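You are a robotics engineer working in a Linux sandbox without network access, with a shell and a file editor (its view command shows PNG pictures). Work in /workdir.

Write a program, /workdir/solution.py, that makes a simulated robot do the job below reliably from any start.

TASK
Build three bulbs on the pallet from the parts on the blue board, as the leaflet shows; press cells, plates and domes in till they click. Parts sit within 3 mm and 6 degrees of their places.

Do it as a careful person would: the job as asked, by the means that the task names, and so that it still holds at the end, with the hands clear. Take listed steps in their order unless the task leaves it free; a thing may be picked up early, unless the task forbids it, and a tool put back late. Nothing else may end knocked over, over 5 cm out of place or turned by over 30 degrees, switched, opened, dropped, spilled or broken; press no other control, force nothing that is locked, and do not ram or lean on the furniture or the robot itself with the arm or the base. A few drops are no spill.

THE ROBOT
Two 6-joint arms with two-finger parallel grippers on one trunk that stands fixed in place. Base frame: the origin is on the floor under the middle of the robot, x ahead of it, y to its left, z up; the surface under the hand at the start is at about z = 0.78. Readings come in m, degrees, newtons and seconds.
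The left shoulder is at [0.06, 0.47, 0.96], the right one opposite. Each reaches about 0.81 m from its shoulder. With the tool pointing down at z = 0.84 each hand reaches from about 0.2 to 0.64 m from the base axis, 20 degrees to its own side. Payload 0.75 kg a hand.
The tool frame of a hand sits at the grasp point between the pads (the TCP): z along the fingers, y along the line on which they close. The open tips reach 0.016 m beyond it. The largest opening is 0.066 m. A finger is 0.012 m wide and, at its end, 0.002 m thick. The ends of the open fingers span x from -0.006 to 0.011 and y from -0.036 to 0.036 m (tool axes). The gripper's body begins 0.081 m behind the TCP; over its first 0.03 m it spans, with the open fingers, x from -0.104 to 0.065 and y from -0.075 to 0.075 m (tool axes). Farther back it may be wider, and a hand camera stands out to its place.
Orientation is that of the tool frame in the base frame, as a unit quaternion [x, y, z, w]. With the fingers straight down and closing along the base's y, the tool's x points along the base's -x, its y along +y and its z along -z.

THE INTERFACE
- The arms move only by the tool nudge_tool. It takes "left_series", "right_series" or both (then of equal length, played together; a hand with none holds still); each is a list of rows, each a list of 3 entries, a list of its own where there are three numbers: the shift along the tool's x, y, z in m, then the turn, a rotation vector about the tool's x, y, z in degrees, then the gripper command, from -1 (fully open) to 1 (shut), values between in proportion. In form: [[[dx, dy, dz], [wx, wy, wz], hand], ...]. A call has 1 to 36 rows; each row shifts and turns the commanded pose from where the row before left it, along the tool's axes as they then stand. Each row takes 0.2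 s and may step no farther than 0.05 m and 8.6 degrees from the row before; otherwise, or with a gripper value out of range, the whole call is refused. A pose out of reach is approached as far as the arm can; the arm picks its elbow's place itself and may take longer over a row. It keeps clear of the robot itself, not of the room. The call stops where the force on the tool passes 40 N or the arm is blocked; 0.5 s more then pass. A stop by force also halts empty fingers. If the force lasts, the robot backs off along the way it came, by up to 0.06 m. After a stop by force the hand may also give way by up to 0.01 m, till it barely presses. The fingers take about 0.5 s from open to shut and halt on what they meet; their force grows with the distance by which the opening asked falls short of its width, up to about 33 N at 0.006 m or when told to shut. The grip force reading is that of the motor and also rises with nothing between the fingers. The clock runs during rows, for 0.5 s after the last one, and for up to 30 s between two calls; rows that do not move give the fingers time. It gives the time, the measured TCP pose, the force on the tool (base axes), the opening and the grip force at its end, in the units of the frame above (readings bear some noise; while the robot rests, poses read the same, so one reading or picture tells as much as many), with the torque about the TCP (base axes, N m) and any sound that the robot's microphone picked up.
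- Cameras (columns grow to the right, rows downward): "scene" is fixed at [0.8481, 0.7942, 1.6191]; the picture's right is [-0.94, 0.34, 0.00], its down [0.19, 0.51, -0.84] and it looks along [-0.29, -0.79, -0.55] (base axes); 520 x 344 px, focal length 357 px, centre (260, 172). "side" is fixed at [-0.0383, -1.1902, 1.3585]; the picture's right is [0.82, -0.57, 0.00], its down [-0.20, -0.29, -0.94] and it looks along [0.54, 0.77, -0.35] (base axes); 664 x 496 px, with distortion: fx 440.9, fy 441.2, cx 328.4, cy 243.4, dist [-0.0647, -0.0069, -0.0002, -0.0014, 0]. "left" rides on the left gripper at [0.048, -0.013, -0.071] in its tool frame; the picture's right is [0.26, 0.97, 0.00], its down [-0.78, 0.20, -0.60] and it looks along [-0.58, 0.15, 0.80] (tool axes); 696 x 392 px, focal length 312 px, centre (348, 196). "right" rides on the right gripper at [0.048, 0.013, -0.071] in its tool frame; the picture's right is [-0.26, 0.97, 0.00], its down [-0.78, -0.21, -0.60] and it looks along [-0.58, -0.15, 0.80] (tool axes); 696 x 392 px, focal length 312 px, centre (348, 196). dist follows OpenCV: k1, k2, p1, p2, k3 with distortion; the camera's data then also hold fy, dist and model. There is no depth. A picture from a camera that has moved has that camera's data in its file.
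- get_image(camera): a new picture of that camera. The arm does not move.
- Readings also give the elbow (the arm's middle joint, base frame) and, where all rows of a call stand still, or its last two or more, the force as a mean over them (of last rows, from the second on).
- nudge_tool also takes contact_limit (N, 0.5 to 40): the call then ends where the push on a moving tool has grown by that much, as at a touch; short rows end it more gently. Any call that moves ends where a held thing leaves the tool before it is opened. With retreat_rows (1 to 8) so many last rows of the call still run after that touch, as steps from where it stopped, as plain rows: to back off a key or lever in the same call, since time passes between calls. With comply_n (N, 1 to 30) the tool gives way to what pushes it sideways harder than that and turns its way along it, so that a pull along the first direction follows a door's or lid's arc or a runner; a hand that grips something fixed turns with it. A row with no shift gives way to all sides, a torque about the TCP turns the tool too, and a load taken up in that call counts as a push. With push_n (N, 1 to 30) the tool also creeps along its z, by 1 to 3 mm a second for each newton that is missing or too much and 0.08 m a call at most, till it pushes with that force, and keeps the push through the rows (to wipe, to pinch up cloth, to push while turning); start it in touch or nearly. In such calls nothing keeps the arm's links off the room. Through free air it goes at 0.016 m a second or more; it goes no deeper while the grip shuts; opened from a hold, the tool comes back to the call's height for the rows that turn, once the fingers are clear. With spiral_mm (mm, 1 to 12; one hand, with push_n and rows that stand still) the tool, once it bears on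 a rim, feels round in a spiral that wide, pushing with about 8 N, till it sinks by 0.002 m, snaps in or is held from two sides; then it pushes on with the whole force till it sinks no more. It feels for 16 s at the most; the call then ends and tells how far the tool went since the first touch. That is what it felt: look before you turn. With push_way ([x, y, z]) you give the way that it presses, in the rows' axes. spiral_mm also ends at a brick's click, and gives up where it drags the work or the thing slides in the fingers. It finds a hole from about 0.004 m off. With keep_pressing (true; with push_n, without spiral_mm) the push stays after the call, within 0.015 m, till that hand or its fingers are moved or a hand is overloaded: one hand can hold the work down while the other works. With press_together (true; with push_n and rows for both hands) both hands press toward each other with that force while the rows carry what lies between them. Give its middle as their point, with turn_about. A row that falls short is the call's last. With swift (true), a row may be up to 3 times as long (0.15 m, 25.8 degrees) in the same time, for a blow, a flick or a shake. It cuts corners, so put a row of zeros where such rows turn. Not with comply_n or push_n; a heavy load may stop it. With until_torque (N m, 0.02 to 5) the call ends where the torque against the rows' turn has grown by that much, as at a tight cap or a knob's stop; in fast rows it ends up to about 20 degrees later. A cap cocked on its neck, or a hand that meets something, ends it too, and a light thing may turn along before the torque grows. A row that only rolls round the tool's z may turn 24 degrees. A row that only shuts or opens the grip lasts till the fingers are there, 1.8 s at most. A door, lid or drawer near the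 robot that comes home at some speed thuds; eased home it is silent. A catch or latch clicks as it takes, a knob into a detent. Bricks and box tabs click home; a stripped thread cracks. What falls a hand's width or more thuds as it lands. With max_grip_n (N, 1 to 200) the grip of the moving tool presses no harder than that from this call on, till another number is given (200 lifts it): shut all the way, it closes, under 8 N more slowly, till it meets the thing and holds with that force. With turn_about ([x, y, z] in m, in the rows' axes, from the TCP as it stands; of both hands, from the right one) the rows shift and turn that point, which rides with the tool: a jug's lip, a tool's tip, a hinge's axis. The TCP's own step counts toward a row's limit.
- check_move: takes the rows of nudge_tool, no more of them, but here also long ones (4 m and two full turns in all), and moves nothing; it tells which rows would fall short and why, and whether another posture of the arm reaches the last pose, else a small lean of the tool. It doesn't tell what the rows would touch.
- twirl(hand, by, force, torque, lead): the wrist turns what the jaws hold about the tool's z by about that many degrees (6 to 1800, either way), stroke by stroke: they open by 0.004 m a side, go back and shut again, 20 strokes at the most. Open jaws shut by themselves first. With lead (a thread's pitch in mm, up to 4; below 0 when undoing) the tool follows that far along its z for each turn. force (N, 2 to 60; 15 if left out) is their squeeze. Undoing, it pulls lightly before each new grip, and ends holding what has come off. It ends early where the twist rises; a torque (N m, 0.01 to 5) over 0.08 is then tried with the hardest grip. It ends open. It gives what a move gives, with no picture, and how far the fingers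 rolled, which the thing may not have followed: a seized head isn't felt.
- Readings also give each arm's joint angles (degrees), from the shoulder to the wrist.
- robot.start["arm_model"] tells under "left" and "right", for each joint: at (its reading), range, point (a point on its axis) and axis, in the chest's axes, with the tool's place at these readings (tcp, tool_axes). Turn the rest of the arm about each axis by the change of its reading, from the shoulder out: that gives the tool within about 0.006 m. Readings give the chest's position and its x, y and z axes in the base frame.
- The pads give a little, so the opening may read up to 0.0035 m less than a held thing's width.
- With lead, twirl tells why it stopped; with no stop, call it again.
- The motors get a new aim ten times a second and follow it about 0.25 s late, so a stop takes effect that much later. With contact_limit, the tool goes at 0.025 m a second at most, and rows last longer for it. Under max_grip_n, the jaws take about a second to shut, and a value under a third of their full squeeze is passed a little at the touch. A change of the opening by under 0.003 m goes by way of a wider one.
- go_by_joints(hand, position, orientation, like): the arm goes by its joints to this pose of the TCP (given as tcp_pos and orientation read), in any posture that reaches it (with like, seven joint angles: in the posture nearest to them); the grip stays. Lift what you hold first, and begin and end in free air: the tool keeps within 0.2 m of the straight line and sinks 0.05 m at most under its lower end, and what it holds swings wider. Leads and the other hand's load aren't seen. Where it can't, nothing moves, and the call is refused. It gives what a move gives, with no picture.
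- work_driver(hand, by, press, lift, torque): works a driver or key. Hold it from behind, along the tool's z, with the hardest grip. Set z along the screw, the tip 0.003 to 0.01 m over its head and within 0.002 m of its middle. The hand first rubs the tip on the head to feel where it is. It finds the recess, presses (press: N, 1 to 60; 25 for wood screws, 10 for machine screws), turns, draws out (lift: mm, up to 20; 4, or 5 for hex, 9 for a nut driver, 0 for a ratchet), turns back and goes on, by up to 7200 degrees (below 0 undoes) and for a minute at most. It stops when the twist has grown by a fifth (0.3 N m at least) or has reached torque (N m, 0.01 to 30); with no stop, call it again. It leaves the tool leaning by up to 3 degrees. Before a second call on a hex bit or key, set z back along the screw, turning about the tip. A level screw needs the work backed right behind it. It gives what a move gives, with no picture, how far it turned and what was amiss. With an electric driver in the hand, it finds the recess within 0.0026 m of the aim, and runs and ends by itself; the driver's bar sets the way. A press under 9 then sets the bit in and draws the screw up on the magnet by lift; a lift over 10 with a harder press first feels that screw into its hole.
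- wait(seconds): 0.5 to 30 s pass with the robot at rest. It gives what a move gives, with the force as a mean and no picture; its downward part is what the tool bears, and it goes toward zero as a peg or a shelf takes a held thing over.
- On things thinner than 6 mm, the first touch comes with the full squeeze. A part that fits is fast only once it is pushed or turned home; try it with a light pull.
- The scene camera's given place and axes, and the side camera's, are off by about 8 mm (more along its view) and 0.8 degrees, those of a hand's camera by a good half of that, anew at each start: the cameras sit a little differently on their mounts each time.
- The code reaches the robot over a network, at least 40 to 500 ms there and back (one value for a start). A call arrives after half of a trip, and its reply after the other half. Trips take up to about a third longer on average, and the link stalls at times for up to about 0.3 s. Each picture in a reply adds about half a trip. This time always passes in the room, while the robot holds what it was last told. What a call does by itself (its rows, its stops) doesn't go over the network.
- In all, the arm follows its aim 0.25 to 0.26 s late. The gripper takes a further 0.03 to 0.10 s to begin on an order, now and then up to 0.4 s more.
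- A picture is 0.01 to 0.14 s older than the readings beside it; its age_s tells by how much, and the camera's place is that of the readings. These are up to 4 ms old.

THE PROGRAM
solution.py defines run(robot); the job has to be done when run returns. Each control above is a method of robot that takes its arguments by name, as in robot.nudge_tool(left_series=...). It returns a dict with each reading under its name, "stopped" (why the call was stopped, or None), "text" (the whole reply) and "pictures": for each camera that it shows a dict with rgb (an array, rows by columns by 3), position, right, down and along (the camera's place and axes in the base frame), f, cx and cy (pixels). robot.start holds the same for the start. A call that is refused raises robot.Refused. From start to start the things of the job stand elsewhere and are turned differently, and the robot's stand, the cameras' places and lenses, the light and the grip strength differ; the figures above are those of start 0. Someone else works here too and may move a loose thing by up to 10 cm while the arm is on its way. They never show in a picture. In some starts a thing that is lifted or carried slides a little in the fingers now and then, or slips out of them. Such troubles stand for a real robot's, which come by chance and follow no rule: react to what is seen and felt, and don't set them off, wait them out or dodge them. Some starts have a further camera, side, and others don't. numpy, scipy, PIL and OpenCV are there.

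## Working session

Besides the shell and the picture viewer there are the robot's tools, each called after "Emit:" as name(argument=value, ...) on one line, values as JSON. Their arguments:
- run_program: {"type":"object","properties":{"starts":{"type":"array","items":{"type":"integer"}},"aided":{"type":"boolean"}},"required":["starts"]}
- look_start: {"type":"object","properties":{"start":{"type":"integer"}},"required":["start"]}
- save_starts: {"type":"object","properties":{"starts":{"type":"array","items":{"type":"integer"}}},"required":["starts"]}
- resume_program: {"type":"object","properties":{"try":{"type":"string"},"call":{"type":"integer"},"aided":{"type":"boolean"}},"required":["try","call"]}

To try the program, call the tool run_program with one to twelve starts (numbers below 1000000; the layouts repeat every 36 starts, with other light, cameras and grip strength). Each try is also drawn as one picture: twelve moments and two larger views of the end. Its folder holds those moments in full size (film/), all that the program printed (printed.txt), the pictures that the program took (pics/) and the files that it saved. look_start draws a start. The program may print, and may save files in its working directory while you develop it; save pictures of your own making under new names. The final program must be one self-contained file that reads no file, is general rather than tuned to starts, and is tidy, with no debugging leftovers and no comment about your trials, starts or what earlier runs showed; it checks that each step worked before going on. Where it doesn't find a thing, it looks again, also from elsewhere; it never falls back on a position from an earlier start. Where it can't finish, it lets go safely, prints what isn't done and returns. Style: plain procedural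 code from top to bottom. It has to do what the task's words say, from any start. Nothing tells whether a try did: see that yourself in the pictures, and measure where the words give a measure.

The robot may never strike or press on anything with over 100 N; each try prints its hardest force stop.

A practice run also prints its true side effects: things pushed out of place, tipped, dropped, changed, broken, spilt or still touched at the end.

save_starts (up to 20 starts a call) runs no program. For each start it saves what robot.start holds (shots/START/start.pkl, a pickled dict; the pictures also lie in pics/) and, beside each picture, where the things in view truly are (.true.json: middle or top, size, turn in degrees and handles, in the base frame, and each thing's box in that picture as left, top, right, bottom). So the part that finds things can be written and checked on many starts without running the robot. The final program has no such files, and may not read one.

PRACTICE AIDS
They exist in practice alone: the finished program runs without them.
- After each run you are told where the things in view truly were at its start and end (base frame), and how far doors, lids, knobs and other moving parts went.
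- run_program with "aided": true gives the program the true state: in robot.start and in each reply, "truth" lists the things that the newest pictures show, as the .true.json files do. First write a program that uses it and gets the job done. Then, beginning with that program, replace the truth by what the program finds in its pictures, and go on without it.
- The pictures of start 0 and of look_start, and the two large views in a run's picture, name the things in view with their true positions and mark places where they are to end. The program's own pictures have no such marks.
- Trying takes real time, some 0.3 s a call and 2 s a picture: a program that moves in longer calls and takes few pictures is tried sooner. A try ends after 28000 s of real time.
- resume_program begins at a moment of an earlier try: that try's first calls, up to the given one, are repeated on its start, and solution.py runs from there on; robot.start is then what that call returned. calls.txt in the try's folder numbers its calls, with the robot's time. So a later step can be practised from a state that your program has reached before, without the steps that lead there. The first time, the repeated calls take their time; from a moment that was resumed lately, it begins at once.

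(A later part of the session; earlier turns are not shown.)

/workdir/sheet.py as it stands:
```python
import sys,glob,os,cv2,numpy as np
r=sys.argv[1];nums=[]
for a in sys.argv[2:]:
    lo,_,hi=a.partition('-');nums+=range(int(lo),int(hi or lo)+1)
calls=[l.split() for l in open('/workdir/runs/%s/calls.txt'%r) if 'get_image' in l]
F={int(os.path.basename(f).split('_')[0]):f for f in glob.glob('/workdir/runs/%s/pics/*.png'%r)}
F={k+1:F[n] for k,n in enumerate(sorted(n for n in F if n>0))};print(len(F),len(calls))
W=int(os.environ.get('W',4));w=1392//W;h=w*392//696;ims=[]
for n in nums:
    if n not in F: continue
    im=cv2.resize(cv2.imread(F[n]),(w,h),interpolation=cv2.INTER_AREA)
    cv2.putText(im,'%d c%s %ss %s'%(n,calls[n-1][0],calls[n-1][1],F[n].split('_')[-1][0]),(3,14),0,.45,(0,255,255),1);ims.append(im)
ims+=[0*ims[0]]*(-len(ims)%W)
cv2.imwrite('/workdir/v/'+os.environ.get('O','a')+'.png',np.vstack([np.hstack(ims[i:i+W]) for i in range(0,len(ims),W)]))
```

```bash
cd /workdir; X="trace|bear " W=200 ./lg 041_start212 0 135 | grep -v "arrive\|look pic" | cut -c1-220; X="trace|bear " W=200 ./lg 041_start212 80 95
```

```text
board [ 475.0 -250.0    0.0]
  calibrate True [ 1.6 -0.3  0.3  0.9  0.5  3.7]
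  calibrate True [ 2.5  0.1 -0.1 -1.7 -1.2 -1.1]
  pallet [0.0 0.0] yaw 0.00
    onseat housing 0 views 6 merit 0.17 False [6.6 0.3 3.7] tilt 15.4 
    onseat housing 1 views 6 merit 0.14 False [3.4 3.0 9.9] tilt 17.8 
    onseat housing 2 views 6 merit 0.15 False [1.7 7.3 7.0] tilt 17.4 
stock h [-107   50] t1 m0.98 | h [ 62 210] t1 m0.94 | h [135 301] t1 m0.89 | c [-132  220] t0 m0.99 | c [-10 185] t1 m0.97 | c [-42 357] t0 m0.86 | p [-106 -191] t1 m0.99 | p [ -88 -273] t0 m0.95 | p 
  MISSED light plate [-70.0 -35.0 804.0]
  CLOSE [-70.1 -35.0 791.6] from pic 23
    onseat housing 0 views 6 merit 0.17 False [-3.6  0.7  8.6] tilt 14.9 
    onseat housing 1 views 6 merit 0.13 False [2.4 0.5 7.1] tilt 14.8 
    onseat housing 2 views 6 merit 0.11 False [-1.1  0.4  6.4] tilt 12.4 
stock h [-107   50] t1 m0.97 | h [ 62 210] t1 m0.94 | h [135 301] t1 m0.89 | c [-132  220] t0 m0.99 | c [-10 185] t1 m0.97 | c [-42 357] t0 m0.86 | p [-106 -191] t1 m0.96 | p [ -88 -273] t0 m0.95 | p 
STEP call 54 t 136 cpu 32
  PLAN right housing w2 lean 30 h53 cost 2.6 from [ 62.6 210.2 788.3] t1 to 0 t0 wrist [552.5  -1.6  42.2   2.9] [486.0  -3.5  34.3   6.3]
    refit housing True merit 1.01 moved [-0.0 -0.0 -0.0  0.0  0.0  0.0] foot [ 62.6 210.2 788.3] err [ 0.3 -0.0  0.2] tilt 0.6/0 foot 788
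    settle True 4 calls miss [-0.0  0.2 -1.1 -1.0  1.0  0.1] z 842.4
    grip 35.0
    hold pic 27 merit 0.54 seen 143 open 35.7 moved [-0.1  0.6 -0.2 -0.2 -1.8  0.1] err [-1.3 -2.2 -1.0] tilt 2.8/1 foot 830
  picked True
    hold pic 28 merit 0.40 seen 141 open 36.0 moved [0.0 0.0 0.0 0.0 0.0 0.0] err [-0.8  0.9  2.6] tilt 0.1/2 foot 861
    grip 36.7
    settle True 5 calls miss [-0.5  0.5 -1.3 -0.4  0.7 -0.0] z 827.3
    settle False 1 calls miss [-1.9 -1.3 -9.9 -0.7  1.1  0.0] z 824.9
  PUT housing aim [0.0 0.0] True foot [-0.9  0.1  4.1] open 37.4
  CLOSE [ 58.0  95.0 848.9] from pic 29
    onseat housing 0 views 3 merit 0.82 True [1.1 0.6 0.2] tilt 0.5 err [-0.1  0.4  0.2] tilt 0.5/0 foot 813
STEP call 87 t 225 cpu 34
  PLAN left housing w64 lean 65 h42 cost 17.2 from [135.3 300.6 780.6] t1 to [-90.0 324.0 788.0] t0 wrist [536.2 -90.2  38.5 112.5] [ 448.6   77.2   67.3 -133.1]
    refit housing False merit 0.89 moved [0.0 0.0 0.0 0.0 0.0 0.0] foot [135.3 300.6 780.6] err [-0.1 -0.4  0.6] tilt 0.5/0 foot 780
  picked False
STEP call 90 t 241 cpu 38
  SURVEY from pic 33
  pallet [-0.0  0.0] yaw 0.04
    onseat housing 1 views 6 merit 0.16 False [-0.1  2.3  7.6] tilt 15.1 
    onseat housing 2 views 6 merit 0.15 False [-4.4  1.4 12.3] tilt 15.7 
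stock h [-107   50] t0 m1.00 | h [135 301] t1 m0.95 | c [-132  220] t1 m0.99 | c [-42 357] t1 m0.96 | c [-10 185] t0 m0.95 | p [ -88 -273] t1 m1.00 | p [-106 -191] t0 m0.98 | p [-70 -35] t0 m0.87 | d 
STEP call 131 t 337 cpu 48
  PLAN left housing w64 lean 65 h42 cost 19.8 from [135.4 300.3 780.5] t1 to [-90.0 324.0 788.0] t0 wrist [ 576.7   75.1   55.9 -102.2] [ 449.7   77.3   67.2 -133.0]
    refit housing False merit 0.95 moved [0.0 0.0 0.0 0.0 0.0 0.0] foot [135.4 300.3 780.5] err [-0.1 -0.4  0.4] tilt 0.8/0 foot 780
  picked False
STEP call 134 t 360 cpu 52
  SURVEY from pic 54
  pallet [0.0 0.1] yaw 0.03
    onseat housing 1 views 6 merit 0.18 False [-3.4 -3.6  8.2] tilt 16.4 
    onseat housing 2 views 6 merit 0.12 False [ 3.1  1.4 11.0] tilt 17.7 
stock h [-107   50] t0 m0.96 | h [135 301] t1 m0.92 | c [-132  220] t0 m1.03 | c [-10 185] t1 m0.99 | c [-42 357] t0 m0.94 | p [ -88 -273] t1 m0.96 | p [-106 -191] t0 m0.96 | p [-70 -35] t0 m0.83 | d 
STEP call 87 t 225 cpu 34
    arrive r [-0.5 -1.6 -2.7 -0.2  1.2 -0.5] bias [-0.3 -0.7  1.0 -0.2 -1.5 -0.0]
  PLAN left housing w64 lean 65 h42 cost 17.2 from [135.3 300.6 780.6] t1 to [-90.0 324.0 788.0] t0 wrist [536.2 -90.2  38.5 112.5] [ 448.6   77.2   67.3 -133.1]
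    arrive l [  5.9 -11.2  20.5  -2.9  -2.6  -1.6] bias [ 0.2 -0.4 -0.7 -2.2  0.1  2.1]
    look pic 32 call 90 marks (55, 120) shift [-0.7  1.6 -1.1]
    refit housing False merit 0.89 moved [0.0 0.0 0.0 0.0 0.0 0.0] foot [135.3 300.6 780.6] err [-0.1 -0.4  0.6] tilt 0.5/0 foot 780
  picked False
STEP call 90 t 241 cpu 38
  SURVEY from pic 33
    arrive l [ 0.6  6.0 -6.7  1.9 -1.6  2.2] bias [-0.1 -1.2  1.6 -0.2 -1.7 -0.3]
    arrive l [ 0.8 -0.4  1.9 -0.3 -0.8 -0.5] bias [-0.1 -1.6  1.7 -0.2 -2.3  0.3]
    arrive l [1.6 2.7 0.4 0.0 0.1 1.1] bias [ 0.4 -1.5  1.6 -0.3 -2.0 -0.3]
    arrive l [ 0.3 -3.8 -1.9  0.1 -0.2 -0.4] bias [-0.1 -1.0  1.3 -0.2 -2.3 -0.4]
    arrive l [-2.9  3.8  3.6  0.2 -0.2  0.1] bias [-0.1 -2.4  2.5  0.1 -2.5 -0.5]
    arrive l [ 2.4 -0.0 -0.7 -0.2  0.2 -0.4] bias [ 0.2 -1.8  1.7 -0.1 -2.1  0.1]
    arrive l [-1.0 -1.5  0.6 -0.2 -0.3 -0.6] bias [-0.0 -2.0  1.9 -0.1 -2.4  0.5]
    arrive l [ 0.2 -1.3 -3.5 -0.3  1.5  1.0] bias [-0.1 -0.9  1.7 -0.4 -1.8 -0.6]
    arrive r [-1.7 -1.3  6.4  0.7 -0.8 -0.2] bias [ 0.0 -1.9  1.8 -0.6 -2.0  0.3]
    arrive r [-0.1  2.5 -1.8  0.2  0.3  0.4] bias [ 0.1 -1.5  1.4 -0.3 -2.0  0.1]
    arrive r [ 0.1  1.0 -1.8 -0.2  0.4 -0.2] bias [ 0.2 -1.0  1.3 -0.2 -1.8  0.4]
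    arrive r [ 0.8 -0.0 -0.1  0.1  0.0  0.2] bias [ 0.0 -0.9  1.1 -0.1 -1.8 -0.0]
    arrive r [-0.7 -0.9  3.8 -0.0 -0.3 -0.1] bias [-0.0 -1.3  0.9 -0.1 -1.5  0.1]
    arrive r [ 1.2  0.7 -3.5  0.3  0.7  0.2] bias [-0.2 -0.6  1.1  0.2 -1.7 -0.3]
    arrive r [-3.2 -0.4  9.4 -0.4 -1.2 -0.3] bias [-0.1 -2.4  2.2 -0.2 -2.2 -0.1]
    arrive r [ 1.8  0.7 -1.2  0.2  0.4  0.2] bias [-0.0 -1.7  1.3 -0.1 -1.7 -0.2]
    arrive r [-0.0 -0.2 -1.4  0.2  0.3  0.1] bias [-0.1 -1.4  1.3 -0.0 -1.5 -0.3]
    arrive r [ 3.0  0.2 -2.0  0.3  0.2  0.1] bias [-0.1 -0.7  1.1  0.3 -1.8 -0.4]
    arrive r [-1.8  0.1  9.1 -0.8 -1.0 -0.7] bias [ 0.0 -1.7  0.9 -0.1 -1.5  0.3]
    arrive r [ 2.1 -1.2 -5.2  0.5  0.3  0.0] bias [-0.2 -0.9  0.9  0.2 -1.8  0.2]
    arrive r [ 0.0  1.9  2.9 -0.4 -0.4  0.4] bias [ 0.0 -1.5  1.2  0.2 -2.0 -0.0]
  pallet [-0.0  0.0] yaw 0.04
    onseat housing 1 views 6 merit 0.16 False [-0.1  2.3  7.6] tilt 15.1 
    onseat housing 2 views 6 merit 0.15 False [-4.4  1.4 12.3] tilt 15.7 
stock h [-107   50] t0 m1.00 | h [135 301] t1 m0.95 | c [-132  220] t1 m0.99 | c [-42 357] t1 m0.96 | c [-10 185] t0 m0.95 | p [ -88 -273] t1 m1.00 | p [-106 -191] t0 m0.98 | p [-70 -35] t0 m0.87 | d 
```

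```bash
cd /workdir; ls; wc -l src/*.py
```

```text
__pycache__
bench.py
build.sh
cellcal.py
core.py
data.py
dbg.py
det.py
dev.py
dfit.py
ed.py
exp.py
exp2.py
fake.py
fing.py
fing2.py
fits.pkl
fx.npy
fx2.npy
geo.py
kin.pkl
kin.py
kin2.py
lg
lint.py
lm.py
lm2.pkl
lm2.py
lmx.npy
mont.py
off.py
pics
pl.py
plot.py
rect.py
runs
sheet.py
shots
solution.py
src
start0
stat1.py
stat2.py
stat3.py
stat4.py
stub.py
t.py
t1.py
tab.py
v
  383 src/1_base.py
  310 src/2_cam.py
  385 src/3_parts.py
  266 src/4_plan.py
  227 src/5_go.py
  261 src/6_do.py
   87 src/7_run.py
 1919 total
```

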